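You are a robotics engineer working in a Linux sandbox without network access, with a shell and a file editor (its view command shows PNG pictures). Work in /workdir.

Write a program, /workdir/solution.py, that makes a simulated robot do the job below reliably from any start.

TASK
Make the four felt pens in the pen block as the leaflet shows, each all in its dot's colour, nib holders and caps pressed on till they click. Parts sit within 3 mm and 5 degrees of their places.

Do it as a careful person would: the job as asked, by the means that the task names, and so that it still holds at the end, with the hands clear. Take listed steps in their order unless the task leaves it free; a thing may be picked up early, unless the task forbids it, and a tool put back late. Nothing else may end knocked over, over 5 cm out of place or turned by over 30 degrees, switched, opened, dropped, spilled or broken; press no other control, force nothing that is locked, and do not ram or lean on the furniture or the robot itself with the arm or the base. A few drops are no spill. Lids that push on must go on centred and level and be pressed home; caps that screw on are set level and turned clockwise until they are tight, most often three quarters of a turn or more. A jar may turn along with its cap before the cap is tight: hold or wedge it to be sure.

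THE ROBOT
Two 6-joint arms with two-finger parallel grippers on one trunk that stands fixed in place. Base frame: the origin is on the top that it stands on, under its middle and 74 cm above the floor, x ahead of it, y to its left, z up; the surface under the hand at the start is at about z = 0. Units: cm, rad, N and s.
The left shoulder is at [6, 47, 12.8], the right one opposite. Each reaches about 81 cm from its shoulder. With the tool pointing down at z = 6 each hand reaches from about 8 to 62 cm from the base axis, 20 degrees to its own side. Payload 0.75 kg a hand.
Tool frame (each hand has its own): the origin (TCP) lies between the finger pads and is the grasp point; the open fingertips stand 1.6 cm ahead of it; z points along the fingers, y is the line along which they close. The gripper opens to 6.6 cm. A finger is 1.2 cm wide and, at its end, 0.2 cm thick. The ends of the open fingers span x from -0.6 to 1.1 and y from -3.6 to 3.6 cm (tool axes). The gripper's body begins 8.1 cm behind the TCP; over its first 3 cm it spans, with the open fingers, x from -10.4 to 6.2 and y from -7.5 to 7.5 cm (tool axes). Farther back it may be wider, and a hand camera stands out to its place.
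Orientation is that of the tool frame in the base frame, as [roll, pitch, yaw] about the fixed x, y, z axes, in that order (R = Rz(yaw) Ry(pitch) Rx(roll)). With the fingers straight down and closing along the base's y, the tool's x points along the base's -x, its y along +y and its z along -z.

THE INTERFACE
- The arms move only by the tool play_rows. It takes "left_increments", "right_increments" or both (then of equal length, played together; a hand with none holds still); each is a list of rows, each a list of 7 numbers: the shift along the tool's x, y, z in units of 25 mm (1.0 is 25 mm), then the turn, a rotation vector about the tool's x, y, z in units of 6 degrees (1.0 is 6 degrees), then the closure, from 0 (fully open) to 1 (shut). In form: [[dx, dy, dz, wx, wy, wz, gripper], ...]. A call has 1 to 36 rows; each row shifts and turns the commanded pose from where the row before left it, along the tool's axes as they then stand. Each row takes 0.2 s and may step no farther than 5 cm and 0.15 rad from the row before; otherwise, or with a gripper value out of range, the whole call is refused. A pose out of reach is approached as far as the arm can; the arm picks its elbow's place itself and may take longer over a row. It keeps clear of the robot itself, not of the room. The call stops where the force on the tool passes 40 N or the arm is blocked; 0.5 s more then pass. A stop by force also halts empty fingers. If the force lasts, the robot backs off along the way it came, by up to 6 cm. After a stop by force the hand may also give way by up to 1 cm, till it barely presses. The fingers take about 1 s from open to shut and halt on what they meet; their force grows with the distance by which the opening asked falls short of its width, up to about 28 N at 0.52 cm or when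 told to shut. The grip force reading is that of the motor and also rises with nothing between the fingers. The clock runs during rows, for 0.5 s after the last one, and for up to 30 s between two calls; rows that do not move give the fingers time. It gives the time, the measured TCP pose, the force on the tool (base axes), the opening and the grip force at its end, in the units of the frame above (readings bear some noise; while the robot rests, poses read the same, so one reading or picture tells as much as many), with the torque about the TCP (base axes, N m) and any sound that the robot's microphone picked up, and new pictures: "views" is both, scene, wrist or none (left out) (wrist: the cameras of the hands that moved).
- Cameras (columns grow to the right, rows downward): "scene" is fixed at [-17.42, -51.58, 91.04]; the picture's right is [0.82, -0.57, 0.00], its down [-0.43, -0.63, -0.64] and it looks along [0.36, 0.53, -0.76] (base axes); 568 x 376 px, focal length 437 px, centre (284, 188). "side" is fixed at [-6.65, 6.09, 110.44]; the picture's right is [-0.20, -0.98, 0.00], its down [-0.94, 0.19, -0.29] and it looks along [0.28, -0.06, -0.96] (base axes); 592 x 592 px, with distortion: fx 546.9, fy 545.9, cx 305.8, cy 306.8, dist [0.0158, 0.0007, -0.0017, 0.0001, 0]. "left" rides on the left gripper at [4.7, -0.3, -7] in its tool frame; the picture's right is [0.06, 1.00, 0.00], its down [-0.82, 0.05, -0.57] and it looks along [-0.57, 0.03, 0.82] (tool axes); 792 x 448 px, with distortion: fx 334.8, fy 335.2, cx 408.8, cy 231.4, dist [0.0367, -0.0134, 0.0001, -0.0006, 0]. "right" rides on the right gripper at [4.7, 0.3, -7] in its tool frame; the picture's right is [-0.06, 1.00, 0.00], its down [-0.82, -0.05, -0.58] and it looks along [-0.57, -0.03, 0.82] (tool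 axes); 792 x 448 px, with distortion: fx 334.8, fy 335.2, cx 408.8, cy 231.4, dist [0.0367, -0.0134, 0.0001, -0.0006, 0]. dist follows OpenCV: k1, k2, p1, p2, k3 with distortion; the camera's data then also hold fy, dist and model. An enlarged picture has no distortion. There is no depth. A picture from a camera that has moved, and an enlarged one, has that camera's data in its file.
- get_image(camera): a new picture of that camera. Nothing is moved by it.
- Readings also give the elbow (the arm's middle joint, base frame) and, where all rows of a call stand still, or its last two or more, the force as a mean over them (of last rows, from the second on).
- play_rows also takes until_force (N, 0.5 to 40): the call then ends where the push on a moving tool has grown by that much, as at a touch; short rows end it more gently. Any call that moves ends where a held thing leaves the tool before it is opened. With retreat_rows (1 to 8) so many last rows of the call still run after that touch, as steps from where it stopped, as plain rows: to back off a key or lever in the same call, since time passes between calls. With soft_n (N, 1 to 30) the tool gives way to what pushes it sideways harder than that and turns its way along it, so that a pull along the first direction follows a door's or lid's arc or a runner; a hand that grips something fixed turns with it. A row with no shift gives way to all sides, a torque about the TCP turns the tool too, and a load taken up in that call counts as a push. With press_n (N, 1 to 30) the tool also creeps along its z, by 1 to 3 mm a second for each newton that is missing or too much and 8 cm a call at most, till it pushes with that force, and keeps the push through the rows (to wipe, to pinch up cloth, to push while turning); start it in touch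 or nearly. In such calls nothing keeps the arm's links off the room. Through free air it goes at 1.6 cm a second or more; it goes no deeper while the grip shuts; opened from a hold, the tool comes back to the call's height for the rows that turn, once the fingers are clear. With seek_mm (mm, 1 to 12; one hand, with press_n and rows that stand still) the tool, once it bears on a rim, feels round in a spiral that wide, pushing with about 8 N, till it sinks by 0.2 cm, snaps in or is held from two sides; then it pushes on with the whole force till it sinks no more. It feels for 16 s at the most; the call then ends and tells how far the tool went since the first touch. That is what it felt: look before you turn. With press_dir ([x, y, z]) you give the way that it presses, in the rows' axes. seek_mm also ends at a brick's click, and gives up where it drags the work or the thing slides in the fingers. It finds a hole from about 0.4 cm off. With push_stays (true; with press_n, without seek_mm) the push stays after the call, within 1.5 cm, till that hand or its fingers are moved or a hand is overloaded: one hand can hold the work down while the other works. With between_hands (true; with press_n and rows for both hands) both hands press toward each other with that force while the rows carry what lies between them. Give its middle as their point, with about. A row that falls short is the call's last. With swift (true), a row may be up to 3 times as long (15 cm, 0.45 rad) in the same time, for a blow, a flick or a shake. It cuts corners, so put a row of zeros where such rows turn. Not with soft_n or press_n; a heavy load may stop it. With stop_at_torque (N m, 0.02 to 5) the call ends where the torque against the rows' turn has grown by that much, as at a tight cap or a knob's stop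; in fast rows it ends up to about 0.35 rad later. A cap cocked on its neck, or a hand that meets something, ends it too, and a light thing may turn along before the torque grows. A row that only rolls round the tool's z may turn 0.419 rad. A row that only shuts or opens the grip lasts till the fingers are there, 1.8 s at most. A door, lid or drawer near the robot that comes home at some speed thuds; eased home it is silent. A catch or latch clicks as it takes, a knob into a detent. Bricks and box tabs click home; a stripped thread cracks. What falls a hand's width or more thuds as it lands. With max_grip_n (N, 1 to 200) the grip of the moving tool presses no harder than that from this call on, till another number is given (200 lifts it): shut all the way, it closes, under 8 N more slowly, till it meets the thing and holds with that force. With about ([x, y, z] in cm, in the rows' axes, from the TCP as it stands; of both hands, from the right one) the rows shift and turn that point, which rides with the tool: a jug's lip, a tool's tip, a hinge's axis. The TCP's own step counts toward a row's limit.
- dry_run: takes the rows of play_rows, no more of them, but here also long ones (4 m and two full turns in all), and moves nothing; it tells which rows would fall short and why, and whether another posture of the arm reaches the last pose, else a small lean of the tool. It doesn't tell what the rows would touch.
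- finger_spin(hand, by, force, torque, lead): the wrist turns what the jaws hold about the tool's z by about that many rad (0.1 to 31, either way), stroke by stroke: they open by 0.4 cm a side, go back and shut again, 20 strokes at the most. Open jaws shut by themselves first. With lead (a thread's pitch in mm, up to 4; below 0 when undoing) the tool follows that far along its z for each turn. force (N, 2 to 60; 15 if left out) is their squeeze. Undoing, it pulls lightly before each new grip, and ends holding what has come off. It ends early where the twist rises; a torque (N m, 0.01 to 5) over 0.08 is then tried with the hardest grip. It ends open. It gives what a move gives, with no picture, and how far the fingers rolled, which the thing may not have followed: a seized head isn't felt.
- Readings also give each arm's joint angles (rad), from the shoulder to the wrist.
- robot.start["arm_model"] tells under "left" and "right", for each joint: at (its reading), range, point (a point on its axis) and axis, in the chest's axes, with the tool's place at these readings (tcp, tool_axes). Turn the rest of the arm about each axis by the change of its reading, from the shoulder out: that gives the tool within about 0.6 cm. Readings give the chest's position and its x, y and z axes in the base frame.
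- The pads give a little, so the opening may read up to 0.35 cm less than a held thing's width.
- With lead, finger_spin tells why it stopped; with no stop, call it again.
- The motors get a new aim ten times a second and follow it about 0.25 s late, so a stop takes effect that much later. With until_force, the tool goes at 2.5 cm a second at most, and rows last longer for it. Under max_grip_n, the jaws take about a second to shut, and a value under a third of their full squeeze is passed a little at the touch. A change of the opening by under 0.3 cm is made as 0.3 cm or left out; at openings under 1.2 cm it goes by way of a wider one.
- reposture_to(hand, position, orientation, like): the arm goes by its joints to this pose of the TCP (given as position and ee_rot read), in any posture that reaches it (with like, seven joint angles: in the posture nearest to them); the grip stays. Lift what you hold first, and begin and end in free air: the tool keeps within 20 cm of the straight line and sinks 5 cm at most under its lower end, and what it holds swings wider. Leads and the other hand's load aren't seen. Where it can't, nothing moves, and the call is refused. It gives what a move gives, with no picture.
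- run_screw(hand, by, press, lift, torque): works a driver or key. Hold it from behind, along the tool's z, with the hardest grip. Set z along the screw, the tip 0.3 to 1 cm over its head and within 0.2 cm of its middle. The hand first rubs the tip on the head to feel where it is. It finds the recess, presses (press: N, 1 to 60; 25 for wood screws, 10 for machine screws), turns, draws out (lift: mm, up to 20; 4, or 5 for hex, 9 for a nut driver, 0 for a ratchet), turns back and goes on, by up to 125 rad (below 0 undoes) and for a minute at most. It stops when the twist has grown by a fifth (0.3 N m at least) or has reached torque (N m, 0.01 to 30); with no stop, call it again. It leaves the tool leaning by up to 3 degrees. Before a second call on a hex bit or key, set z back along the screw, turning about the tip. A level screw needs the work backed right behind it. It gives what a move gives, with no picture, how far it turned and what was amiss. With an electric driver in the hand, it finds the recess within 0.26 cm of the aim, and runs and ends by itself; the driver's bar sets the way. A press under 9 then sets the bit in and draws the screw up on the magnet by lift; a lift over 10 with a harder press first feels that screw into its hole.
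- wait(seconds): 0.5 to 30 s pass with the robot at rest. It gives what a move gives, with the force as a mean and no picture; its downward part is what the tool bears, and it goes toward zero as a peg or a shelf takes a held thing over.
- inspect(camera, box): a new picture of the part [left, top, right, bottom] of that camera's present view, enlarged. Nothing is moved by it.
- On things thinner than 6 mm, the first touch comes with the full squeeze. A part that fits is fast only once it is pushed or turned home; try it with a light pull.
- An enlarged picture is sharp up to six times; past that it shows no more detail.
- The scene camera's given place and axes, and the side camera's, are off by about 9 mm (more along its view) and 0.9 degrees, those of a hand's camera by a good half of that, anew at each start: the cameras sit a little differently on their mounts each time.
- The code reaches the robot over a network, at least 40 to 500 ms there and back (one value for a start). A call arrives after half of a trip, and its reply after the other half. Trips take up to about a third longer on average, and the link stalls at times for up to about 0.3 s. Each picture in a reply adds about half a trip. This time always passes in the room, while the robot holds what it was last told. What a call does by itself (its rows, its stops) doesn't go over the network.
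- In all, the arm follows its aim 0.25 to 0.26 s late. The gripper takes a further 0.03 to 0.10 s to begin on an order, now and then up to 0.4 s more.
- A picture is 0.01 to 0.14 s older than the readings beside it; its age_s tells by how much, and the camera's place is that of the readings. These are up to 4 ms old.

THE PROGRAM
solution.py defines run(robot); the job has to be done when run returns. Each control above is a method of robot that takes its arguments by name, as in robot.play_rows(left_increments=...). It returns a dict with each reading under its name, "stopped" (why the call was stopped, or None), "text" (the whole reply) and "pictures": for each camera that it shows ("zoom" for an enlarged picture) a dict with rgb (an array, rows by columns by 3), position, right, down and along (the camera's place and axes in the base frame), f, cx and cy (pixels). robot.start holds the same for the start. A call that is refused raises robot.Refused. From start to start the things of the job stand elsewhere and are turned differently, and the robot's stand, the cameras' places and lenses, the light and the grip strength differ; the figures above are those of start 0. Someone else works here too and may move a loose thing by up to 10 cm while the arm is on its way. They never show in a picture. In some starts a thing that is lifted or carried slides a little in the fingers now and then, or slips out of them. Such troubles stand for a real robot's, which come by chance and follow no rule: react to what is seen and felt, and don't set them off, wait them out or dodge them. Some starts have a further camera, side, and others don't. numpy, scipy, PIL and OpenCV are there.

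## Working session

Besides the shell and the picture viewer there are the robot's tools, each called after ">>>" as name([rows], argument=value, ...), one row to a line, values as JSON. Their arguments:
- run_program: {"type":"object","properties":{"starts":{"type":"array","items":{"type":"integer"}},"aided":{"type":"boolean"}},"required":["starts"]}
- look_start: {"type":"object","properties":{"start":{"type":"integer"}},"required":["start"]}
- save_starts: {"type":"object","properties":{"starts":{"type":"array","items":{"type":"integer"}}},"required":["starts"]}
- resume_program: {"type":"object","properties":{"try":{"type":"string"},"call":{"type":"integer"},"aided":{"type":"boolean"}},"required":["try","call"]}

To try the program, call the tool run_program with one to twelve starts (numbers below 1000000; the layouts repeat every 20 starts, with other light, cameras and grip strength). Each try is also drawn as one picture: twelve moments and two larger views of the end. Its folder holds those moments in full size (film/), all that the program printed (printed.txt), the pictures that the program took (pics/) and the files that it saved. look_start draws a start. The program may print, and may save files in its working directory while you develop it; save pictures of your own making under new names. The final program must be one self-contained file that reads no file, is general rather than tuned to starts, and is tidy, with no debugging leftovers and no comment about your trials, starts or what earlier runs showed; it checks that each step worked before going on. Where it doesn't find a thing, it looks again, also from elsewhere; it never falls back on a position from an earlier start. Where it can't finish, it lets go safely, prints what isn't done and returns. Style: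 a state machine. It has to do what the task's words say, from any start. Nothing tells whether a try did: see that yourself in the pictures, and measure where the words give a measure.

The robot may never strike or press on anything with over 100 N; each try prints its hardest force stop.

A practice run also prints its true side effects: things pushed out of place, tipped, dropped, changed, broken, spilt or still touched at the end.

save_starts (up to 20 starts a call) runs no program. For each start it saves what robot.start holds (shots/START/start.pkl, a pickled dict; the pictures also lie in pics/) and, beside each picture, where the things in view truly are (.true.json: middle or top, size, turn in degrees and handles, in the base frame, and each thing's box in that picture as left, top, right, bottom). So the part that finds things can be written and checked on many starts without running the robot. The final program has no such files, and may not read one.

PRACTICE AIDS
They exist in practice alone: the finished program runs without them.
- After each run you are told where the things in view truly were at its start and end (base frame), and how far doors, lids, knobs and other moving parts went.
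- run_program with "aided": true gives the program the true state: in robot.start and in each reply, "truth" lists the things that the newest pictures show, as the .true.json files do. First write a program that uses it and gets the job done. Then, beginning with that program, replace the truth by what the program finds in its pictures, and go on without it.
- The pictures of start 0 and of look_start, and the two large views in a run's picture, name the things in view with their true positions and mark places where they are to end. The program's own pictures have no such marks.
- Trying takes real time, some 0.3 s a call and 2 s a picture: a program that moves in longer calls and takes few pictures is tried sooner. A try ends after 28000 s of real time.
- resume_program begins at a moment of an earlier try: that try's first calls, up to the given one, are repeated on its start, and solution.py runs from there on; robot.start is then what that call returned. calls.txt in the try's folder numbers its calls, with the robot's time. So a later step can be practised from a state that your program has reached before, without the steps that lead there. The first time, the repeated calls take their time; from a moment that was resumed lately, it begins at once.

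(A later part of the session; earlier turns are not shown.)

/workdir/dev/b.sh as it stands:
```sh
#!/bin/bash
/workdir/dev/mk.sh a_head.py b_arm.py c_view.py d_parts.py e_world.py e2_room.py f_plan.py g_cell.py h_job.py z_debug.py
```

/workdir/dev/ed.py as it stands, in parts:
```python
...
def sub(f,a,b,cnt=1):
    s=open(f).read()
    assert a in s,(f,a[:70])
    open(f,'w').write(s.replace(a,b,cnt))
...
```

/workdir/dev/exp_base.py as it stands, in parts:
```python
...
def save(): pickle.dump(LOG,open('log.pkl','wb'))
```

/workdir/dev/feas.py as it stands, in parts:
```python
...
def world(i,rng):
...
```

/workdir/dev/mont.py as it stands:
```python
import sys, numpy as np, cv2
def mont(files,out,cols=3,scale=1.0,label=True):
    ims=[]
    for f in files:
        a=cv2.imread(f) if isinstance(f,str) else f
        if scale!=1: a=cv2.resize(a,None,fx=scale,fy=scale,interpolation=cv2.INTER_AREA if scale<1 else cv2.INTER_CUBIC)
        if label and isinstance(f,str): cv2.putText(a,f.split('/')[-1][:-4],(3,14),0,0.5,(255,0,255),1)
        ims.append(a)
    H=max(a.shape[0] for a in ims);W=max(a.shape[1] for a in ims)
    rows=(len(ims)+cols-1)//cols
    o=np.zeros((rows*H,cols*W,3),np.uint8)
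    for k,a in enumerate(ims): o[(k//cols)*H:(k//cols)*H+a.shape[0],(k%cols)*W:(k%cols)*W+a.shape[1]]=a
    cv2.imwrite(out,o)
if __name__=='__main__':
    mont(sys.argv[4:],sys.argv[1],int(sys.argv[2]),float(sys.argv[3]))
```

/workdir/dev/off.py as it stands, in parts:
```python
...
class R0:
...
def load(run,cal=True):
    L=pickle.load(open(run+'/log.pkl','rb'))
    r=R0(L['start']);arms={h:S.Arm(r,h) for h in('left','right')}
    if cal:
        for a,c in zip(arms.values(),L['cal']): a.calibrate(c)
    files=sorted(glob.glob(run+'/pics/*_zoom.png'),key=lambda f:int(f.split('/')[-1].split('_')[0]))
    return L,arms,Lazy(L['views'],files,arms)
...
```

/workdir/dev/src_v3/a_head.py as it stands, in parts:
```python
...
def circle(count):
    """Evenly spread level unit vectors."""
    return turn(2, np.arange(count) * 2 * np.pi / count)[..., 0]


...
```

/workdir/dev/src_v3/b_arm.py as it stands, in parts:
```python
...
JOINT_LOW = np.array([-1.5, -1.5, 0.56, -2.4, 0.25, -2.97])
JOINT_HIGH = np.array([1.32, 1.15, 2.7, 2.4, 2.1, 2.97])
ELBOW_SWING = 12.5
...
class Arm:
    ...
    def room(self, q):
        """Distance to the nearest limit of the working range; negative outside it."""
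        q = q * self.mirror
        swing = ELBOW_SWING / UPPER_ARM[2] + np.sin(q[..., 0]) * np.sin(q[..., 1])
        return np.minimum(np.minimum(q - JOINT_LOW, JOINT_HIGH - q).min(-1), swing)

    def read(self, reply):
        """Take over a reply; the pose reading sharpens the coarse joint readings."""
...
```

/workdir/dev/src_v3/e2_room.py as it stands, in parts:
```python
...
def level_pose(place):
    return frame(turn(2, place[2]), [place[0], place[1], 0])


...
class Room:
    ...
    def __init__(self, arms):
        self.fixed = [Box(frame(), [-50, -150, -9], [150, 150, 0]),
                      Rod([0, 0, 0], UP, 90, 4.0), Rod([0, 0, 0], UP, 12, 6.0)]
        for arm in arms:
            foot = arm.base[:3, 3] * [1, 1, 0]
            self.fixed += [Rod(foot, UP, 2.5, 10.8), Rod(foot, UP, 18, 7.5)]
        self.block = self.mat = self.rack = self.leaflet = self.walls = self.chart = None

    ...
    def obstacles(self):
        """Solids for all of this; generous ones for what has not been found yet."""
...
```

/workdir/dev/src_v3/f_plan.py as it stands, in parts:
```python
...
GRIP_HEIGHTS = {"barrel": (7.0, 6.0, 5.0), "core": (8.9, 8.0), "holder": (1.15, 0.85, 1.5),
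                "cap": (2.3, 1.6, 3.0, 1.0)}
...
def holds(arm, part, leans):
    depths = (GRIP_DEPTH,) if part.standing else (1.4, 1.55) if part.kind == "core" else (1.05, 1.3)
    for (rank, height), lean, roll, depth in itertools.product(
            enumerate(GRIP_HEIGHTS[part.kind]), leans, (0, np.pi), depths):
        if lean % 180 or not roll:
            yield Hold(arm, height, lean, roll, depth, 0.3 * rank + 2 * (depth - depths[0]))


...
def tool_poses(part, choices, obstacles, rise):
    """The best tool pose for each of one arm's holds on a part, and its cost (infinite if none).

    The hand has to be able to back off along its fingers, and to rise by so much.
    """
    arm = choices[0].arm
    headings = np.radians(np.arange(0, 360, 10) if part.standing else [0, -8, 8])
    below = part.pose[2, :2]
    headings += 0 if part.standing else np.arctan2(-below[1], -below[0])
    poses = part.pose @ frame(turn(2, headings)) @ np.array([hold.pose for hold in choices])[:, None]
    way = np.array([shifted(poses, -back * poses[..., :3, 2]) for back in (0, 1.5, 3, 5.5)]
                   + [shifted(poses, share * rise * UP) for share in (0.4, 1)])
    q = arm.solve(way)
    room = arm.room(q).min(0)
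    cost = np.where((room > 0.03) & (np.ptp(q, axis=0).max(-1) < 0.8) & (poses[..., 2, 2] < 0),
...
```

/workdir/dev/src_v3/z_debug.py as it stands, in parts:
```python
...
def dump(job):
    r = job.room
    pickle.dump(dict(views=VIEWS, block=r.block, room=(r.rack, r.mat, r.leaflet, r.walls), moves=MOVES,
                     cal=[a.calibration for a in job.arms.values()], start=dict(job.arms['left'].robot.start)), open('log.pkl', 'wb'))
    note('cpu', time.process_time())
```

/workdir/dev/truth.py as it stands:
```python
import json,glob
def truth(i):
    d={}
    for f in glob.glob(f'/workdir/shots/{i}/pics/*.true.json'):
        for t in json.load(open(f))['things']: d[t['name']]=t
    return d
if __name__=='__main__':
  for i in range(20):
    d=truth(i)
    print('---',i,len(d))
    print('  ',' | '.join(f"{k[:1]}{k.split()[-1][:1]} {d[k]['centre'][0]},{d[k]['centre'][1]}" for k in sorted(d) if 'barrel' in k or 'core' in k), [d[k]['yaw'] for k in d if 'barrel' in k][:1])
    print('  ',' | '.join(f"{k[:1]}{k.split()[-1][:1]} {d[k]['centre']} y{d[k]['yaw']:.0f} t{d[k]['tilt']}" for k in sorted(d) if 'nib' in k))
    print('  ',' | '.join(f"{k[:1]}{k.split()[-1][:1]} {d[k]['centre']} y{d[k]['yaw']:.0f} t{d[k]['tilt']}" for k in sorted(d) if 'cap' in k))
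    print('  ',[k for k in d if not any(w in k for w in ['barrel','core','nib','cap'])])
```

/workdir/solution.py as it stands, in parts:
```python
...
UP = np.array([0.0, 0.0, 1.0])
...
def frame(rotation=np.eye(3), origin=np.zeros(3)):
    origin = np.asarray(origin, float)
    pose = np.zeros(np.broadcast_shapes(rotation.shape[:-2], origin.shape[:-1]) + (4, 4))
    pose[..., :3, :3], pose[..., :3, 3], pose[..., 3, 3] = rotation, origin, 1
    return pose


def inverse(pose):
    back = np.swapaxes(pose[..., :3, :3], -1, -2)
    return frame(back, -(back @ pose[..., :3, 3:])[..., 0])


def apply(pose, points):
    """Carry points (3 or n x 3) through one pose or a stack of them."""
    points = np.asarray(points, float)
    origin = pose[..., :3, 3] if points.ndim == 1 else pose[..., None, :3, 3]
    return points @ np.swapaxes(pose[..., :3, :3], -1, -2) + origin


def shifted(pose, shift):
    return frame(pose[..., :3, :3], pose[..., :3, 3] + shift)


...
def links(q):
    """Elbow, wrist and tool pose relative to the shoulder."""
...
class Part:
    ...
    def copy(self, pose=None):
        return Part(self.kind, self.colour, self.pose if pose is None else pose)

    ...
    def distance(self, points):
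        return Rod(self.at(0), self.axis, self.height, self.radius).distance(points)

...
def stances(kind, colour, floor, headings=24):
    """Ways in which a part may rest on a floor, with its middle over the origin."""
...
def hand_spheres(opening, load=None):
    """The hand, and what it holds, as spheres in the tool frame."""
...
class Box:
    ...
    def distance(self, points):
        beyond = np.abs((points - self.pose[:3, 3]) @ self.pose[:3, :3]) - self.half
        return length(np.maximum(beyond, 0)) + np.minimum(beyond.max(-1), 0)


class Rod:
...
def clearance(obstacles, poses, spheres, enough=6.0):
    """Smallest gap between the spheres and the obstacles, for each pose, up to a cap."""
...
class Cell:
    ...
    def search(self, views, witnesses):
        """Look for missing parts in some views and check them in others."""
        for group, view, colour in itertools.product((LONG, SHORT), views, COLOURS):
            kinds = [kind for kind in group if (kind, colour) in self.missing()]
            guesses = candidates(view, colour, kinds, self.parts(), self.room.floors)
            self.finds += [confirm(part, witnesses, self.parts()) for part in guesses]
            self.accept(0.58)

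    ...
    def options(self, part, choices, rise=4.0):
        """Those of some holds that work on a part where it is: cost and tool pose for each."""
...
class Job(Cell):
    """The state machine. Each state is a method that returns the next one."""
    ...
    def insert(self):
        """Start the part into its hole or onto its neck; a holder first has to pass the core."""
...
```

```bash
cd /workdir/dev; ./b.sh; cat > t34.py <<'EOF'
from off import *
from solution import *
import re
np.set_printoptions(precision=2,suppress=True,linewidth=200,floatmode='fixed')
O=pickle.load(open('/workdir/runs/018_start30/probe.pkl','rb'))
st=pickle.load(open('/workdir/shots/10/start.pkl','rb'))
L=pickle.load(open('/workdir/runs/017_start30/log.pkl','rb'))
J=Job(R0(L['start']))
from collections import Counter
C=Counter()
D=[]
for name,q,pose,path,text in O:
    m=re.search(r'row (\d+): ([^;]*); short by ([\d.]+) cm and ([\d.]+)',text)
    why=m.group(2) if m else text[:40]
    C[why]+=1
    arm=J.arms[name]
    if m and 'body' in why:
        r=int(m.group(1))
        D.append((name,path[r-1],1,float(m.group(3)),r))
        D.append((name,path[r-2],0,0,r-1))
    elif not m and 'every' in text: D.append((name,q,0,0,16))
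print(C)
pickle.dump(D,open('/tmp/D.pkl','wb'))
R=J.room
for a in J.arms.values(): print(a.base[:3,3])
sp=hand_spheres(3.3)
rows=[]
for name,q,hit,short,r in D:
    arm=J.arms[name];pose=arm.pose(q)
    own=R.fixed[3:5] if name=='left' else R.fixed[5:7]
    g=[clearance([o],pose[None],sp,30.)[0] for o in R.fixed[1:3]+own]
    e,w,t=links(q)
    rows.append((hit,short,r,*g,*(q*arm.mirror),np.hypot(*w[:2]),w[2],np.hypot(*t[:2,3]),t[2,3]))
rows=np.array(rows)
h=rows[rows[:,0]==1]
print(len(h),len(rows))
print(h[np.argsort(-h[:,3:7].min(1))][:50])
EOF
python3 t34.py
```

```text
2070 ../solution.py
Counter({'every row is in reach': 447, "the arm would meet the robot's body": 420, 'joint 5 at its end (1 is at the shoulder)': 33})
[ 6.00 47.02 12.80]
[  6.00 -46.98  12.80]
420 1287
[[ 1.00  1.00 12.00 16.47 23.89 24.80 15.94  1.38 -0.46  2.01 -0.38  1.45  1.14 21.98 30.25 25.93 11.90]
 [ 1.00  1.60 11.00 15.77 16.84 23.17 17.72  1.38 -0.19  2.23 -1.07  1.01  1.63 26.96 16.92 36.02  4.88]
 [ 1.00  3.50  9.00 15.40 20.35 23.86 16.74  1.44 -0.24  2.22 -1.19  1.36  1.62 26.22 18.64 32.67 10.35]
 [ 1.00  0.90 11.00 17.48 23.46 24.03 15.23  1.38 -0.59  2.03 -0.08  1.48  0.32 17.88 32.18 22.31 12.75]
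 [ 1.00  1.70 12.00 15.65 22.49 23.46 15.03  1.41 -0.42  1.92  0.00  1.64  2.62 23.02 31.99 23.17 12.01]
 [ 1.00  1.70 13.00 14.89 15.94 17.43 15.60  1.38 -0.00  2.32 -1.18  1.06  2.16 28.00  9.66 34.69 -1.80]
 [ 1.00  3.00  9.00 14.49 17.72 22.16 14.76  1.46 -0.27  2.08 -0.58  1.44  1.38 26.92 23.48 27.71  6.78]
 [ 1.00  1.20  9.00 13.80 23.79 26.82 18.62  1.39 -0.22  1.77 -0.49  1.80  1.39 29.28 31.04 26.59 13.78]
 [ 1.00  0.50  9.00 15.42 18.64 20.42 13.71  1.36 -0.36  2.11 -0.34  1.34  1.13 24.58 24.71 26.47  5.83]
 [ 1.00  0.30  9.00 13.54 18.24 18.48 14.55  1.35 -0.14  1.94 -0.20  1.68  1.86 30.98 23.59 24.60  5.19]
 [ 1.00  1.00 10.00 12.98 17.00 21.06 15.77  1.37 -0.14  1.95 -0.31  1.47  1.64 30.94 23.43 29.00  4.57]
 [ 1.00  3.70 12.00 14.36 13.83 13.75 12.78  1.41 -0.22  2.47 -1.46  0.70 -0.98 22.53 11.72 35.89  0.97]
 [ 1.00  2.70 10.00 12.75 22.54 26.68 18.78  1.45 -0.28  1.79 -0.33  1.68  1.35 27.29 32.45 27.16 13.55]
 [ 1.00  3.60 10.00 14.19 12.67 17.56 13.14  1.43 -0.20  2.37 -1.26  1.18 -0.57 24.60 13.53 32.77  4.48]
 [ 1.00  1.50  9.00 18.98 22.74 23.19 12.65  1.40 -0.57  2.22 -0.57  1.28  1.00 18.81 26.04 25.38  9.52]
 [ 1.00  2.80 12.00 15.21 14.96 13.83 12.61  1.39 -0.27  2.48 -1.39  0.71 -1.06 21.89 12.68 35.12  1.75]
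 [ 1.00  1.40 13.00 12.61 14.11 22.11 14.50  1.39 -0.21  2.08 -0.63  1.33 -1.38 28.31 21.57 30.39  5.20]
 [ 1.00  1.60 10.00 14.68 14.72 16.24 12.41  1.39 -0.03  2.29 -1.16  1.49 -0.43 28.09 11.04 30.40  3.85]
 [ 1.00  0.90  9.00 16.37 18.79 23.12 12.30  1.39 -0.30  2.11 -0.86  1.77 -0.69 26.01 23.38 24.29 11.83]
 [ 1.00  1.20 12.00 12.25 18.09 21.64 14.25  1.39 -0.03  2.09 -0.94  1.63  2.06 31.55 15.88 29.56  6.06]
 [ 1.00  4.00 13.00 12.24 13.75 17.88 16.36  1.45  0.05  2.24 -1.12  1.14  2.18 29.98  9.66 34.97 -1.80]
 [ 1.00  1.60 10.00 15.62 17.91 22.78 12.18  1.41 -0.26  2.15 -0.97  1.72 -0.77 26.49 21.33 25.94 11.66]
 [ 1.00  1.80 11.00 12.17 20.05 25.56 17.99  1.41 -0.34  1.83  0.00  1.64  0.47 25.43 32.88 25.73 12.91]
 [ 1.00  3.90 10.00 20.80 21.75 20.43 12.07  1.45 -0.44  2.50 -1.44  1.19  1.80 19.08 15.77 30.68 10.12]
 [ 1.00  0.70 10.00 12.04 16.79 19.05 14.40  1.37 -0.09  1.88 -0.12  1.78  2.21 32.57 23.86 24.37  5.86]
 [ 1.00  0.40 10.00 12.04 16.74 21.23 17.16  1.35 -0.08  1.82 -0.10  1.70  2.18 33.20 25.33 27.45  6.33]
 [ 1.00  2.70 11.00 13.97 11.98 16.88 13.97  1.42 -0.04  2.29 -1.15  1.29 -0.65 28.11 11.49 32.61  1.82]
 [ 1.00  2.40 11.00 11.93 20.08 25.00 16.89  1.43 -0.36  1.84  0.00  1.65  1.17 25.00 32.87 25.30 12.89]
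 [ 1.00  1.30  9.00 11.90 18.41 19.79 13.36  1.40 -0.04  2.08 -0.74  1.76  1.75 31.48 16.56 25.33  5.39]
 [ 1.00  2.10 12.00 16.66 16.12 18.49 11.83  1.41 -0.31  2.29 -0.97  1.26 -1.14 24.04 18.48 29.94  6.23]
 [ 1.00  0.50 10.00 17.85 21.30 20.12 11.70  1.36 -0.30  2.26 -0.82  1.37  1.62 24.66 18.93 27.21  5.04]
 [ 1.00  0.40 10.00 11.54 11.61 17.21 13.50  1.36  0.01  1.98 -0.50  1.86 -0.43 33.75 17.65 23.51  4.69]
 [ 1.00  0.90 12.00 13.76 13.97 18.66 11.52  1.39 -0.14  2.12 -0.70  1.73 -0.77 29.32 18.63 24.03  6.00]
 [ 1.00  1.20 10.00 13.32 14.42 16.97 11.46  1.39 -0.03  2.20 -0.92  1.66 -0.49 29.91 13.26 26.84  4.36]
 [ 1.00  1.80 12.00 11.42 19.29 23.73 15.56  1.40 -0.32  1.86  0.21  1.72  0.97 26.08 31.41 24.16 11.99]
 [ 1.00  2.60 11.00 17.01 20.23 18.98 11.34  1.45 -0.46  2.09  0.00  1.50  2.14 21.86 27.70 22.16  7.72]
 [ 1.00  0.50 10.00 14.89 27.10 22.98 11.34  1.36 -0.59  1.98  0.00  1.73 -0.72 17.71 33.53 18.16 13.56]
 [ 1.00  1.70 11.00 11.22 21.57 24.62 16.67  1.42 -0.35  1.89 -0.36  1.66 -1.18 25.22 31.29 25.15 12.63]
 [ 1.00  2.30 10.00 16.86 21.24 23.30 11.21  1.48 -0.53  2.16 -0.74  1.59 -1.05 19.94 26.97 23.01 12.25]
 [ 1.00  1.50 12.00 12.77 18.34 17.39 11.20  1.41 -0.16  1.98 -0.23  1.83  2.50 30.12 23.24 21.04  6.28]
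 [ 1.00  0.80 11.00 13.16 15.82 18.00 11.17  1.37 -0.32  2.18 -0.24  1.23 -1.46 24.94 22.00 26.68  2.57]
 [ 1.00  2.40 11.00 11.15 15.30 19.06 13.17  1.42 -0.30  2.07  0.00  1.35  1.05 26.18 24.39 26.48  4.41]
 [ 1.00  0.40 11.00 11.15 14.48 25.82 17.19  1.35 -0.37  2.07 -0.02  1.05  0.05 24.47 26.15 31.96  7.63]
 [ 1.00  1.40 12.00 11.12 16.05 18.36 12.65  1.39 -0.23  2.00  0.26  1.68 -2.27 28.26 24.80 22.93  6.38]
 [ 1.00  2.30 11.00 11.03 16.54 15.50 11.44  1.46 -0.09  2.03 -0.32  1.78  2.26 31.15 19.63 21.52  3.77]
 [ 1.00  0.50 13.00 10.92 19.31 21.41 11.58  1.37 -0.28  1.89 -0.18  1.93 -0.44 27.46 29.31 19.99 11.20]
 [ 1.00  2.90 13.00 17.94 18.84 16.73 10.92  1.44 -0.41  2.34 -0.85  1.16 -1.47 21.64 19.33 28.44  5.20]
 [ 1.00  3.90  9.00 15.74 17.89 20.89 10.90  1.47 -0.53  2.34 -1.00  1.16 -0.85 19.03 21.75 28.83 10.23]
 [ 1.00  1.70 10.00 13.78 17.06 17.91 10.83  1.42 -0.06  2.25 -0.94  1.64  1.94 28.56 12.99 26.23  4.25]
 [ 1.00  1.70  9.00 10.61 17.01 24.23 15.51  1.42 -0.13  1.81 -0.55  2.01 -0.59 31.71 27.43 23.67 13.01]]
```

```bash
cd /workdir/dev; cat >> t34.py <<'EOF'
import matplotlib; matplotlib.use('Agg')
import matplotlib.pyplot as plt
fig,ax=plt.subplots(1,3,figsize=(20,7))
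ok=rows[:,0]==0
ax[0].scatter(rows[ok,7],rows[ok,8],c='g',s=8);ax[0].scatter(rows[~ok,7],rows[~ok,8],c='r',s=8);ax[0].set_xlabel('waist');ax[0].set_ylabel('shoulder')
s=rows[:,7]<1.32
ax[1].scatter(rows[ok&s,6],rows[ok&s,5],c='g',s=8);ax[1].scatter(rows[~ok&s,6],rows[~ok&s,5],c='r',s=8);ax[1].set_xlabel('gap own rod 7.5');ax[1].set_ylabel('gap plate')
ax[2].scatter(rows[ok&s,3],rows[ok&s,6],c='g',s=8);ax[2].scatter(rows[~ok&s,3],rows[~ok&s,6],c='r',s=8);ax[2].set_xlabel('gap pole');ax[2].set_ylabel('gap own rod')
plt.tight_layout();plt.savefig('/tmp/p.png',dpi=70)
np.save('/tmp/rows.npy',rows)
EOF
python3 t34.py >/dev/null 2>/tmp/err; tail -3 /tmp/err
```

```text
    import matplotlib; matplotlib.use('Agg')
    ^^^^^^^^^^^^^^^^^
ModuleNotFoundError: No module named 'matplotlib'
```

```bash
cd /workdir/dev; python3 - <<'EOF'
s=open('t34.py').read()
s=s[:s.index('import matplotlib')]
s+='''
np.save('/tmp/rows.npy',rows)
'''
open('t34.py','w').write(s)
EOF
python3 t34.py > /dev/null; cat > sc.py <<'EOF'
import numpy as np,cv2
def scatter(x,y,bad,xl='',yl='',W=640):
    im=np.full((W,W,3),255,np.uint8)
    x0,x1,y0,y1=x.min(),x.max(),y.min(),y.max()
    P=lambda a,b:(int(50+(a-x0)/(x1-x0)*(W-60)),int(W-40-(b-y0)/(y1-y0)*(W-50)))
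    for t in np.linspace(0,1,6):
        a=x0+t*(x1-x0);b=y0+t*(y1-y0)
        cv2.line(im,P(a,y0),P(a,y1),(220,220,220));cv2.line(im,P(x0,b),P(x1,b),(220,220,220))
        cv2.putText(im,'%.2f'%a,(P(a,y0)[0]-25,W-22),0,.45,(0,0,0));cv2.putText(im,'%.2f'%b,(0,P(x0,b)[1]+4),0,.45,(0,0,0))
    for a,b,c in zip(x,y,bad): cv2.circle(im,P(a,b),2,(0,0,255) if c else (0,160,0),-1)
    cv2.putText(im,xl+' / '+yl,(200,W-5),0,.5,(0,0,0))
    return im
EOF
python3 - <<'EOF'
import numpy as np,cv2
from sc import *
r=np.load('/tmp/rows.npy');bad=r[:,0]==1
s=r[:,7]<1.32;t=r[:,7]>1.1
cv2.imwrite('/tmp/p.png',np.hstack([scatter(r[t,7],r[t,8],bad[t],'waist','shoulder'),scatter(r[s,6],r[s,5],bad[s],'own rod','plate'),scatter(r[s,3],r[s,6],bad[s],'pole','own rod')]))
EOF
```

```text
(no output)
```

View /tmp/p.png

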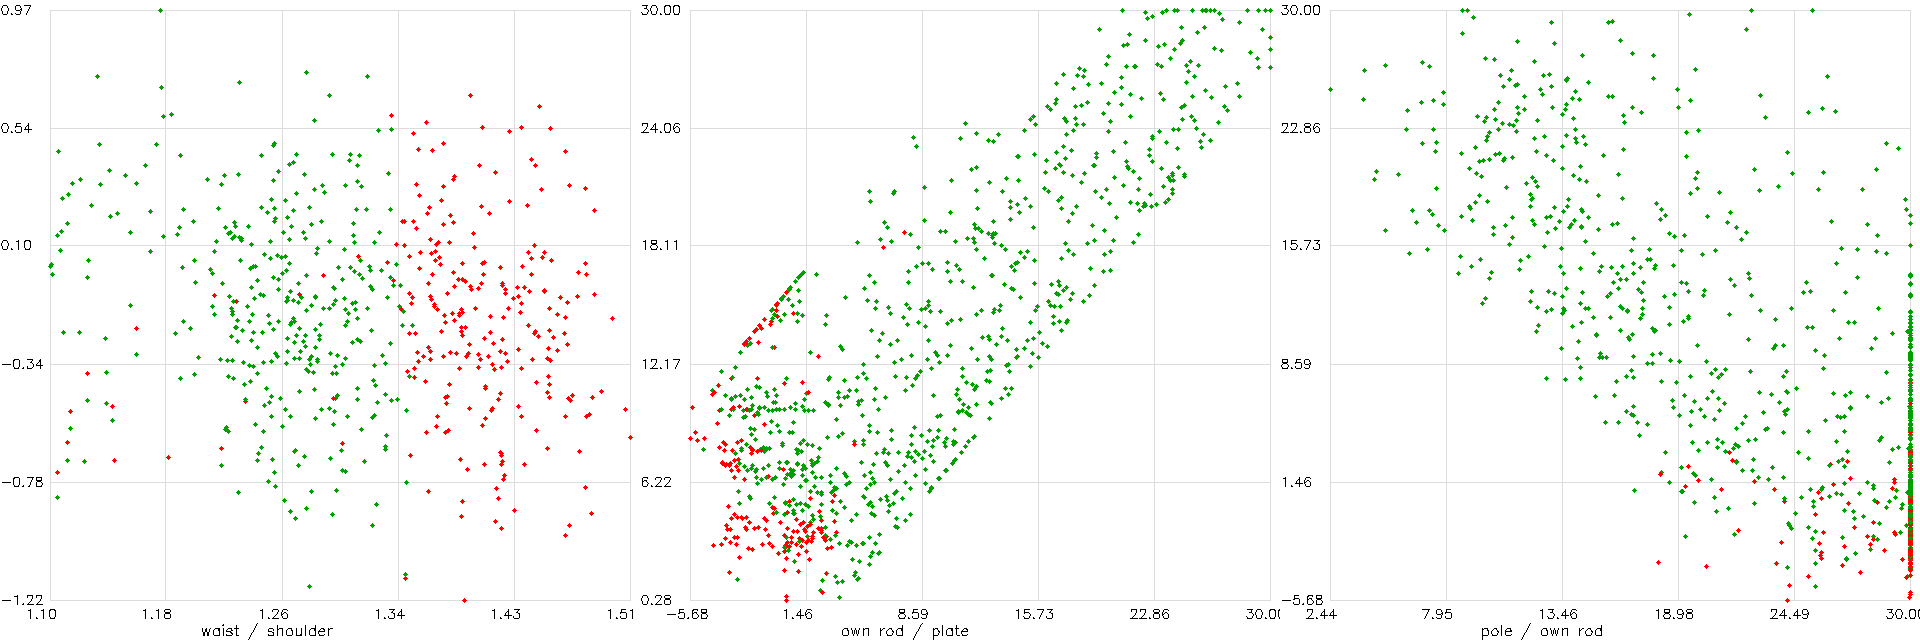

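```bash
cd /workdir/dev; cat > t35.py <<'EOF'
from off import *
from solution import *
np.set_printoptions(precision=2,suppress=True,linewidth=200,floatmode='fixed')
D=pickle.load(open('/tmp/D.pkl','rb'))
D=[d for d in D if abs(d[1][0])<1.31]
q=np.array([d[1] for d in D]);bad=np.array([d[2] for d in D])==1;short=np.array([d[3] for d in D])
mir=np.array([1 if d[0]=='right' else -1 for d in D])
e,w,t=links(q);t[:,2,3]+=12.8
sp=hand_spheres(3.3)
keep=clearance([Rod([0,0,0],UP,18,7.5)],t,sp,30.)<12
q,bad,t,short,mir=q[keep],bad[keep],t[keep],short[keep],mir[keep]
print(len(q),bad.sum())
pts=apply(t,sp[:,:3])
def gap(o): return (o.distance(pts)-sp[:,3]).min(1)
from scipy.optimize import differential_evolution
def model(v):
    a,b,h,r,H,m,rb,hb=v
    return np.min([gap(Box(frame(),[-19,-b,0],[a,b,h])),gap(Rod([0,0,0],UP,H,r)),gap(Rod([0,0,0],UP,hb,rb))],0)-m
def loss(v):
    g=model(v)
    return (3*np.maximum(g[bad],0).clip(0,2).sum()+np.maximum(-g[~bad],0).clip(0,2).sum())
res=differential_evolution(loss,[(5,14),(5,14),(0.5,9),(2,9),(8,20),(0,0.001),(5,14),(1,10)],seed=0,maxiter=25,popsize=8,polish=False)
print(res.x,res.fun);g=model(res.x)
print('bad gaps',np.sort(g[bad])[::-1][:25]);print('ok gaps',np.sort(g[~bad])[:40])
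for i in np.argsort(-g*bad)[:14]:
    d=Rod([0,0,0],UP,18,7.5).distance(pts[i])-sp[:,3];k=d.argmin()
    print('%.2f'%g[i],short[i],q[i],t[i,:3,3],'nearest',pts[i,k],sp[k])
EOF
time python3 t35.py
```

```text
666 174
[ 6.00  5.70  4.45  5.53 17.90  0.00 11.82  9.12] 126.33611821020179
bad gaps [8.89 7.64 4.21 3.60 3.15 1.60 1.41 1.33 0.86 0.78 0.70 0.66 0.60 0.59 0.57 0.44 0.36 0.35 0.34 0.33 0.26 0.25 0.17 0.15 0.15]
ok gaps [-3.56 -2.91 -2.85 -2.13 -1.76 -1.52 -1.51 -1.42 -1.41 -1.31 -1.29 -1.27 -1.27 -1.27 -1.25 -1.25 -1.24 -1.18 -1.12 -1.08 -1.08 -1.07 -1.04 -0.93 -0.92 -0.91 -0.88 -0.82 -0.80 -0.79 -0.79 -0.79 -0.79
 -0.78 -0.77 -0.70 -0.67 -0.67 -0.66 -0.65]
8.89 1.4 [-1.21 -0.45  2.51  1.28  1.66 -2.10] [22.93 -6.70 24.00] nearest [11.00 -6.18 24.66] [ 1.36  7.06 -9.56  0.90]
7.64 1.0 [ 1.24 -0.56  2.52 -1.07  1.88  1.98] [18.34  1.96 23.88] nearest [11.42  8.37 21.61] [ 5.10  0.00 -8.25  1.35]
4.21 0.4 [-1.21 -0.09  2.33  0.45  2.07  0.33] [10.47 -6.11 18.13] nearest [ 8.50 -4.76 18.33] [ 0.67 -2.02  1.10  0.02]
3.60 1.0 [-1.22 -0.08  2.32  0.25  1.92  0.20] [ 8.09 -8.24 14.58] nearest [ 6.16 -6.75 14.20] [ 0.55 -1.80  1.60  0.00]
3.15 0.5 [-1.23 -0.37  2.53  0.87  1.81  0.57] [17.03 -3.34 18.50] nearest [ 6.79 -6.60 18.85] [-1.66 -7.06 -7.94  0.90]
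1.60 1.1 [-1.24 -0.03  2.39  0.49  1.73  0.33] [12.51 -7.95 11.74] nearest [ 8.69 -8.45 13.95] [ 1.45 -3.52 -2.30  0.16]
1.41 1.4 [-1.21 -0.35  2.33 -0.26  2.01 -0.28] [-1.45 -9.22 18.52] nearest [-0.79 -7.16 17.46] [0.00 1.80 1.60 0.00]
1.33 0.5 [-1.18 -0.83  2.57  0.50  1.56 -1.66] [12.13 -4.43 15.10] nearest [ 7.43 -2.52 17.96] [ 1.77  4.13 -3.70  0.21]
0.86 2.5 [ 0.09 -0.34  2.53  0.34  1.27  0.68] [13.84  7.73  7.56] nearest [10.62  1.01 15.26] [ 1.36 -7.06 -7.94  0.90]
0.78 0.6 [-0.24 -0.58  2.44 -0.36  2.06  2.07] [ 2.06 -6.92 19.36] nearest [ 0.25 -5.57 18.68] [ 0.55 -1.65  1.60  0.00]
0.70 1.0 [-1.23 -0.37  2.57  0.53  1.68 -2.41] [11.87 -3.48 12.82] nearest [ 2.92 -6.73 17.71] [ 1.36  7.06 -7.94  0.90]
0.66 0.4 [ 0.16 -0.21  2.46  0.17  1.76  0.15] [ 7.16  4.57 11.79] nearest [ 5.50  2.85 11.16] [ 0.55 -1.80  1.60  0.00]
0.60 1.5 [ 1.14 -1.03  2.51 -0.41  2.06  2.12] [ 6.11 -3.57 19.16] nearest [ 4.65 -4.67 17.67] [ 0.55 -1.65  1.60  0.00]
0.59 1.0 [ 1.05 -0.20  2.53 -0.53  1.45 -0.53] [14.59  5.09  8.63] nearest [ 6.51  7.80 15.11] [ 1.36  7.06 -7.94  0.90]
real	0m43.140s
user	0m40.606s
sys	0m2.557s
```

```bash
cd /workdir/dev; cat > t36.py <<'EOF'
exec(open('t35.py').read().split('from scipy.optimize')[0])
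for r,h,r2,h2 in ((10.8,2.5,7.5,18),(11.8,9.1,5.5,18),(12.3,9.3,6.5,18.5),(12.8,9.5,7,19)):
    g=np.minimum(gap(Rod([0,0,0],UP,h,r)),gap(Rod([0,0,0],UP,h2,r2)))
    print(r,h,'missed',(g[bad]>0).sum(),np.sort(g[bad])[::-1][:14],'lost',(g[~bad]<0).sum(),'of',(~bad).sum())
    q1=np.array([-0.52,-0.08,2.56,0.43,1.28,-2.71]);t1=links(q1)[2];t1[2,3]+=12.8
    print('  36:',clearance([Rod([0,0,0],UP,h,r),Rod([0,0,0],UP,h2,r2)],t1[None],sp,30.),t1[:3,3])
g=np.minimum(gap(Rod([0,0,0],UP,9.3,12.3)),gap(Rod([0,0,0],UP,18.5,6.5)))
s=q[:,2]>2.68
o=np.argsort(-q[s,2]);print(np.c_[q[s,2],bad[s],g[s]][o][g[s][o]>0][:60].T)
low=t[:,2,3]<5
o=np.argsort(-g*bad*low)[:10]
for i in o:
    d=Rod([0,0,0],UP,9.3,12.3).distance(pts[i])-sp[:,3];k=d.argmin()
    print('%.2f'%g[i],short[i],q[i],t[i,:3,3],'nearest',pts[i,k],sp[k])
EOF
python3 t36.py; python3 t32.py 2>&1 | tail -8; cat t32.py | head -20
```

```text
666 174
10.8 2.5 missed 68 [7.50 6.22 4.46 3.33 3.24 3.23 3.11 2.91 2.78 2.72 2.68 2.56 2.44 2.41] lost 102 of 492
  36: [1.49] [14.17  1.08  4.30]
11.8 9.1 missed 28 [8.85 7.56 4.24 3.64 3.16 1.63 1.45 1.29 0.88 0.70 0.70 0.68 0.62 0.56] lost 86 of 492
  36: [-1.02] [14.17  1.08  4.30]
12.3 9.3 missed 13 [ 7.78  6.71  3.21  2.64  2.09  1.19  0.45  0.38  0.23  0.18  0.08  0.07  0.01 -0.07] lost 142 of 492
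  36: [-1.52] [14.17  1.08  4.30]
12.8 9.5 missed 6 [ 7.07  6.00  2.71  2.14  1.45  0.87 -0.05 -0.12 -0.13 -0.28 -0.32 -0.34 -0.35 -0.35] lost 173 of 492
  36: [-2.02] [14.17  1.08  4.30]
[[2.91 2.86 2.86 2.85 2.84 2.84 2.83 2.79 2.78 2.77 2.77 2.77 2.75 2.74 2.74 2.74 2.74 2.73 2.73 2.72 2.71 2.70 2.70 2.68]
 [0.00 0.00 0.00 0.00 0.00 0.00 0.00 0.00 0.00 0.00 0.00 0.00 0.00 0.00 0.00 0.00 0.00 0.00 0.00 0.00 0.00 0.00 0.00 0.00]
 [0.89 0.26 0.15 0.47 0.99 1.18 2.11 1.49 1.70 0.25 0.81 0.88 0.07 0.17 0.48 0.21 0.20 0.68 4.71 1.44 4.00 3.07 0.63 0.16]]
-1.43 0.7 [ 0.22 -0.50  2.92  1.10  1.17 -2.34] [ 5.83 18.02  8.00] nearest [8.55 8.72 8.55] [ 5.10  0.00 -8.25  1.35]
-1.41 0.0 [ 0.97 -0.50  2.43  0.27  1.95 -2.78] [-0.90  7.45 17.24] nearest [-0.49  5.55 15.72] [0.55 1.80 1.60 0.00]
-0.50 0.0 [ 0.52  0.13  2.79 -1.47  0.96 -0.27] [23.26 -5.50  1.00] nearest [12.55 -2.00  5.12] [-1.66  7.06 -9.56  0.90]
10.02 0.0 [ 0.89 -0.39  2.26 -0.00  1.27  0.21] [14.26 17.65 14.00] nearest [14.96 15.90 12.40] [ 0.55 -1.80  1.60  0.00]
7.78 1.4 [-1.21 -0.45  2.51  1.28  1.66 -2.10] [22.93 -6.70 24.00] nearest [ 15.34 -11.77  20.73] [ 5.10  0.00 -8.25  1.35]
8.97 0.0 [-1.11 -0.46  2.45  1.18  1.68 -1.94] [22.80 -4.79 24.03] nearest [ 15.41 -10.60  21.66] [ 5.10  0.00 -8.25  1.35]
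-0.58 1.1 [-0.81 -0.93  2.49  0.20  2.21 -2.38] [ 0.79  3.82 19.95] nearest [ 2.04  4.45 17.92] [ 0.55 -1.80  1.60  0.00]
0.32 0.0 [-0.74 -0.90  2.42  0.18  2.18 -2.16] [ 1.70  2.47 20.99] nearest [ 2.85  2.72 18.82] [ 0.55 -1.80  1.60  0.00]
5.36 0.0 [ 0.11 -0.17  2.27  0.49  1.67 -2.54] [14.96 10.97 14.00] nearest [13.33  9.92 12.48] [0.55 1.80 1.60 0.00]
3.43 0.0 [0.08 0.24 2.32 0.55 1.44 0.36] [15.69 11.73  4.00] nearest [16.39  2.67  9.67] [ 1.36 -7.06 -7.94  0.90]
Traceback (most recent call last):
  File "/workdir/dev/t32.py", line 2, in <module>
    L,arms,V=load('/workdir/runs/'+sys.argv[1])
                                   ~~~~~~~~^^^
IndexError: list index out of range
from rejob import *
L,arms,V=load('/workdir/runs/'+sys.argv[1])
print([a.base[:3,3] for a in arms.values()])
for m in L['moves']:
    if 'out of reach' in m['text']:
        a=arms[m['name']];print(m['v'],m['tag'],m['q0'],m['q'],'\n',m['aims'],a.room(m['aims']),'\n',m['text'][:900]);print(a.pose(m['q']),[apply(a.base,x) for x in links(m['q'])[:2]])
print(L['start']['arm_model']['right']['range'])
```

```bash
cd /workdir/dev; python3 - <<'EOF'
from ed import *
sub('e2_room.py',"[Rod(foot, UP, 2.5, 10.8), Rod(foot, UP, 18, 7.5)]","[Rod(foot, UP, 9.3, 12.3), Rod(foot, UP, 18.5, 7.0)]")
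sub('b_arm.py',"JOINT_HIGH = np.array([1.32, 1.15, 2.7,","JOINT_HIGH = np.array([1.32, 1.15, 2.85,")
sub('f_plan.py',"if part.standing else [0, -8, 8])","if part.standing else [0, -8, 8, -16, 16, -24, 24])")
EOF
./b.sh; cat > t37.py <<'EOF'
from feas import *
from solution import *
J=world(int(sys.argv[1]),np.random.default_rng(0));kind=sys.argv[2]
print(J.room.block,J.room.mat,J.room.leaflet,J.room.walls)
J.loose={}
xs=np.arange(2,56,4.);print('    ',' '.join('%2d'%x for x in xs))
for y in np.arange(20,-72,-4.):
    row=[]
    for x in xs:
        p=np.array([x,y,1.])
        if min(o.distance(p) for o in J.room.obstacles() if not getattr(o,'floor',0) and not isinstance(o,Rod))<2 or np.hypot(x-6,y+47)<13 or np.hypot(x,y)<8: row.append(' #');continue
        n=0
        for r in list(stances(kind,'red',.8 if np.all(np.abs(apply(inverse(level_pose(J.room.mat)),p)[:2])<(7,11)) else 0,6))[1:]:
            r=r.copy(shifted(r.pose,[x,y,0]))
            n+=bool(J.options(r,[h for a in J.arms.values() for h in holds(a,r,range(0,181,15)) if h.height==GRIP_HEIGHTS[kind][0]]))
        row.append(' .' if n==6 else '%2d'%n)
    print('%4d'%y,' '.join(row),flush=True)
EOF
(time python3 t37.py 10 cap) 2>&1; python3 - <<'EOF'
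import json,glob
import sys;sys.path.insert(0,'/workdir/dev')
from off import *
for i in range(20):
    T=truth(i)
    print(i,[(n.split()[0][0]+n.split()[-1][0],*np.round(t['centre'][:2]).astype(int).tolist()) for n,t in T.items() if ('cap' in n or 'holder' in n) and t['centre'][2]<1.3])
EOF
```

```text
2070 ../solution.py
[27.07 -0.47  4.00  0.00] [ 27.38 -32.72  -0.02] [44.12  6.53 -0.12] (np.float64(67.575), np.float64(-68.475))
      2  6 10 14 18 22 26 30 34 38 42 46 50 54
  20  4  .  .  .  .  .  .  #  .  .  .  #  #  #
  16  4  4  .  .  .  .  .  .  .  .  .  #  #  #
  12  4  4  .  .  .  #  #  #  .  .  .  #  #  #
   8  2  4  .  .  .  #  #  #  .  .  .  #  #  #
   4  #  #  .  .  .  #  #  #  .  .  #  #  #  #
   0  #  #  .  .  .  #  #  #  .  .  #  #  #  #
  -4  #  #  .  .  .  #  #  #  .  .  #  #  #  #
  -8  2  4  .  .  .  #  #  #  .  .  #  #  #  #
 -12  4  4  .  .  .  #  #  #  .  .  #  #  #  #
 -16  4  4  .  .  .  .  .  .  .  .  #  #  #  #
 -20  4  .  .  .  .  .  .  .  .  .  .  .  .  .
 -24  4  .  .  .  .  .  .  .  .  .  .  .  .  .
 -28  2  .  .  .  .  .  .  .  .  .  .  .  .  .
 -32  0  5  .  .  .  .  .  .  .  .  .  .  .  .
 -36  #  #  #  3  .  .  .  .  .  .  .  .  .  .
 -40  #  #  #  #  .  .  .  .  .  .  .  .  .  .
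 -44  #  #  #  #  #  5  .  .  .  .  .  .  .  .
 -48  #  #  #  #  #  .  .  .  .  .  .  .  .  .
 -52  #  #  #  #  1  .  .  .  .  .  .  .  .  .
 -56  #  #  #  #  .  .  .  .  .  .  .  .  .  .
 -60  0  0  0  4  .  .  .  .  .  .  .  .  .  .
 -64  0  0  0  0  3  .  .  .  .  .  .  .  .  .
 -68  #  #  #  #  #  #  #  #  #  #  #  #  #  #

real	1m51.084s
user	1m39.564s
sys	0m10.606s
0 [('rh', 35, -11), ('rc', 15, -13), ('bh', 34, 10), ('bc', 38, -18)]
1 [('rh', 26, -21), ('bh', 36, -45)]
2 [('rh', 17, -20), ('rc', 41, -41), ('bc', 37, -17)]
3 [('rh', 29, -40), ('rc', 34, -10), ('bh', 38, -18), ('bc', 41, -36)]
4 [('rh', 40, -13), ('bh', 28, -41), ('bc', 41, -8)]
5 [('rc', 22, -39), ('bh', 40, -30), ('bc', 19, -28)]
6 [('rh', 32, -50), ('rc', 29, -14), ('bc', 44, -24)]
7 [('rh', 45, -41), ('bh', 34, -42), ('bc', 28, -14)]
8 [('rh', 26, -41), ('rc', 38, -12), ('bh', 45, -13), ('bc', 28, -10)]
9 [('rh', 33, -11), ('rc', 58, -40), ('bh', 23, -42), ('bc', 41, -5)]
10 [('rh', 16, -14), ('rc', 10, -22), ('bc', 40, -40)]
11 [('rh', 39, -39), ('rc', 44, -29), ('bh', 34, -53), ('bc', 15, -20)]
12 [('rh', 35, -56), ('rc', 40, -16), ('bh', 22, -61), ('bc', 38, -28)]
13 [('rh', 29, -15), ('rc', 13, -13), ('bh', 12, -22), ('bc', 10, -20)]
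14 [('rh', 22, -39), ('rc', 46, -27), ('bh', 22, -46), ('bc', 44, -31)]
15 [('rh', 43, -22), ('rc', 11, -19), ('bh', 21, -13), ('bc', 24, -43)]
16 [('rh', 43, -42), ('bh', 46, -34), ('bc', 20, -42)]
17 [('rc', 43, -30), ('bh', 29, -23), ('bc', 29, -58)]
18 [('rh', 46, -48), ('rc', 27, -55), ('bh', 42, -21), ('bc', 54, -31)]
19 [('rh', 44, -51), ('rc', 44, -29), ('bh', 43, -61), ('bc', 17, -65)]
```

```bash
cd /workdir/dev; cat t23.py; echo ------; cat t30.py; echo -----; cat off.py; ls ../runs | tr '\n' ' '
```

```text
from rejob import *
name={'barrel':'pen barrel','core':'ink core','holder':'nib holder','cap':'jumbo cap'}
for run in sys.argv[1:]:
    st=int(run.split('start')[1]);T=truth(st%20)
    L,arms,V=load('/workdir/runs/'+run)
    J=Job(R0(L['start']));J.room.block=L['block'];n=[i for i,v in enumerate(V.metas) if v['tag']=='survey'][0]+9
    J.views=V[:n];J.room.map(J.views)
    cf=S.confirm;ALL=[]
    def cf2(p,vs,o):
        r=cf(p,vs,o);ALL.append(r);return r
    S.confirm=cf2
    J.search(J.views[::-1],J.views);d=list(J.open_finds(0.3))[:4];S.confirm=cf
    ok=lambda p:length(p.middle-T[p.colour+' '+name[p.kind]]['centre'])<1.5
    right={p.key:max(s for q,s in ALL if q is p) for p in J.loose.values()}
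    print(run,'missing',J.missing(),'wrong',[str(p) for p in J.loose.values() if not ok(p)],'lowest right %.2f'%min(right.values()),'highest wrong',[('%.2f'%s,str(p)) for p,s in sorted(ALL,key=lambda x:-x[1]) if not ok(p)][:2],'doubtful',[(str(p),bool(ok(p))) for p in d],flush=True)
    for i,m in enumerate(V.metas):
        if m['tag']=='pick' and m['part'][0]=='cap' and m['part'] in J.loose:
            p=[Part(*p) for p in m['parts'] if p[:2]==m['part']]
            q=J.loose[m['part']]
            if p and length(p[0].middle-q.middle)<1 and p[0].axis@q.axis<0.9: print('   FLIP?',i,q,p[0].axis,q.axis)
------
# replay pick measurements for caps, and measure_pen with the tight height
from rejob import *
for run in sys.argv[1:]:
    j,a,V,L=rejob(run,40,False)
    for i,m in enumerate(V.metas):
        parts=[Part(*p) for p in m['parts']]
        if m['tag']=='pick' and m['part'][0]=='cap':
            v=V[i]
            p=[p for p in parts if p.key==m['part']]
            if not p: continue
            p=p[0];k=p.middle;doubt=np.array([0.4, 0.4, 0.3, 0.02, 0.02] if p.standing else [0.3, 0.4, 0.4, 0.1, 0.06])
            s=refine(p,[v],doubt,parts,0.6,sunk(p));w=wrong_way_round(p,[v]);st=sharpen(p,[v],0.6*doubt,2.3,parts,sunk(p))[0]
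            print(run[-2:],i,m['part'][1][0],'S' if p.standing else 'L','%.2f %.2f'%(s,st),'W' if w else '',p.middle-k,end=' | ')
    print()
-----
import sys,pickle,glob,cv2,numpy as np
sys.path.insert(0,'/workdir');sys.path.insert(0,'/workdir/dev')
import os;os.chdir("/tmp")
import solution as S
S.View.__init__=getattr(S,"_view_init",S.View.__init__)
from mont import mont
from truth import truth
class R0:
    def __init__(s,start): s.start=start
def load(run,cal=True):
    L=pickle.load(open(run+'/log.pkl','rb'))
    r=R0(L['start']);arms={h:S.Arm(r,h) for h in('left','right')}
    if cal:
        for a,c in zip(arms.values(),L['cal']): a.calibrate(c)
    files=sorted(glob.glob(run+'/pics/*_zoom.png'),key=lambda f:int(f.split('/')[-1].split('_')[0]))
    return L,arms,Lazy(L['views'],files,arms)
import functools
class Lazy:
    def __init__(s,metas,files,arms): s.metas,s.files,s.arms=metas,files,arms;s.get=functools.lru_cache(70)(s.make)
    def __len__(s): return min(len(s.metas),len(s.files))
    def make(s,i):
        m,f=s.metas[i],s.files[i];a=s.arms[m['name']];keep=a.q,a.opening;a.q=m['q'];a.opening=m['opening'];raw=cv2.imread(f)
        v=S.View(a,dict(m['picture'],rgb=raw[...,::-1]));v.tag=m['tag'];v.file=f;v.raw=raw;v.meta=m;a.q,a.opening=keep;return v
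    def __getitem__(s,i):
        r=range(len(s))[i]
        return [s.get(k) for k in r] if isinstance(i,slice) else s.get(r)
002_start0 003_start0 004_start0 005_start1 005_start13 005_start4 005_start9 006_start1 006_start13 006_start4 006_start9 007_start0 008_start0 008_start11 008_start19 009_start0 009_start13 009_start31 009_start6 010_start0 011_start0 012_start0 013_start0 014_start0 015_start20 015_start21 015_start22 015_start23 016_start24 016_start25 016_start26 016_start27 016_start28 016_start29 017_start30 017_start32 017_start33 017_start34 017_start35 017_start36 018_start30 
```

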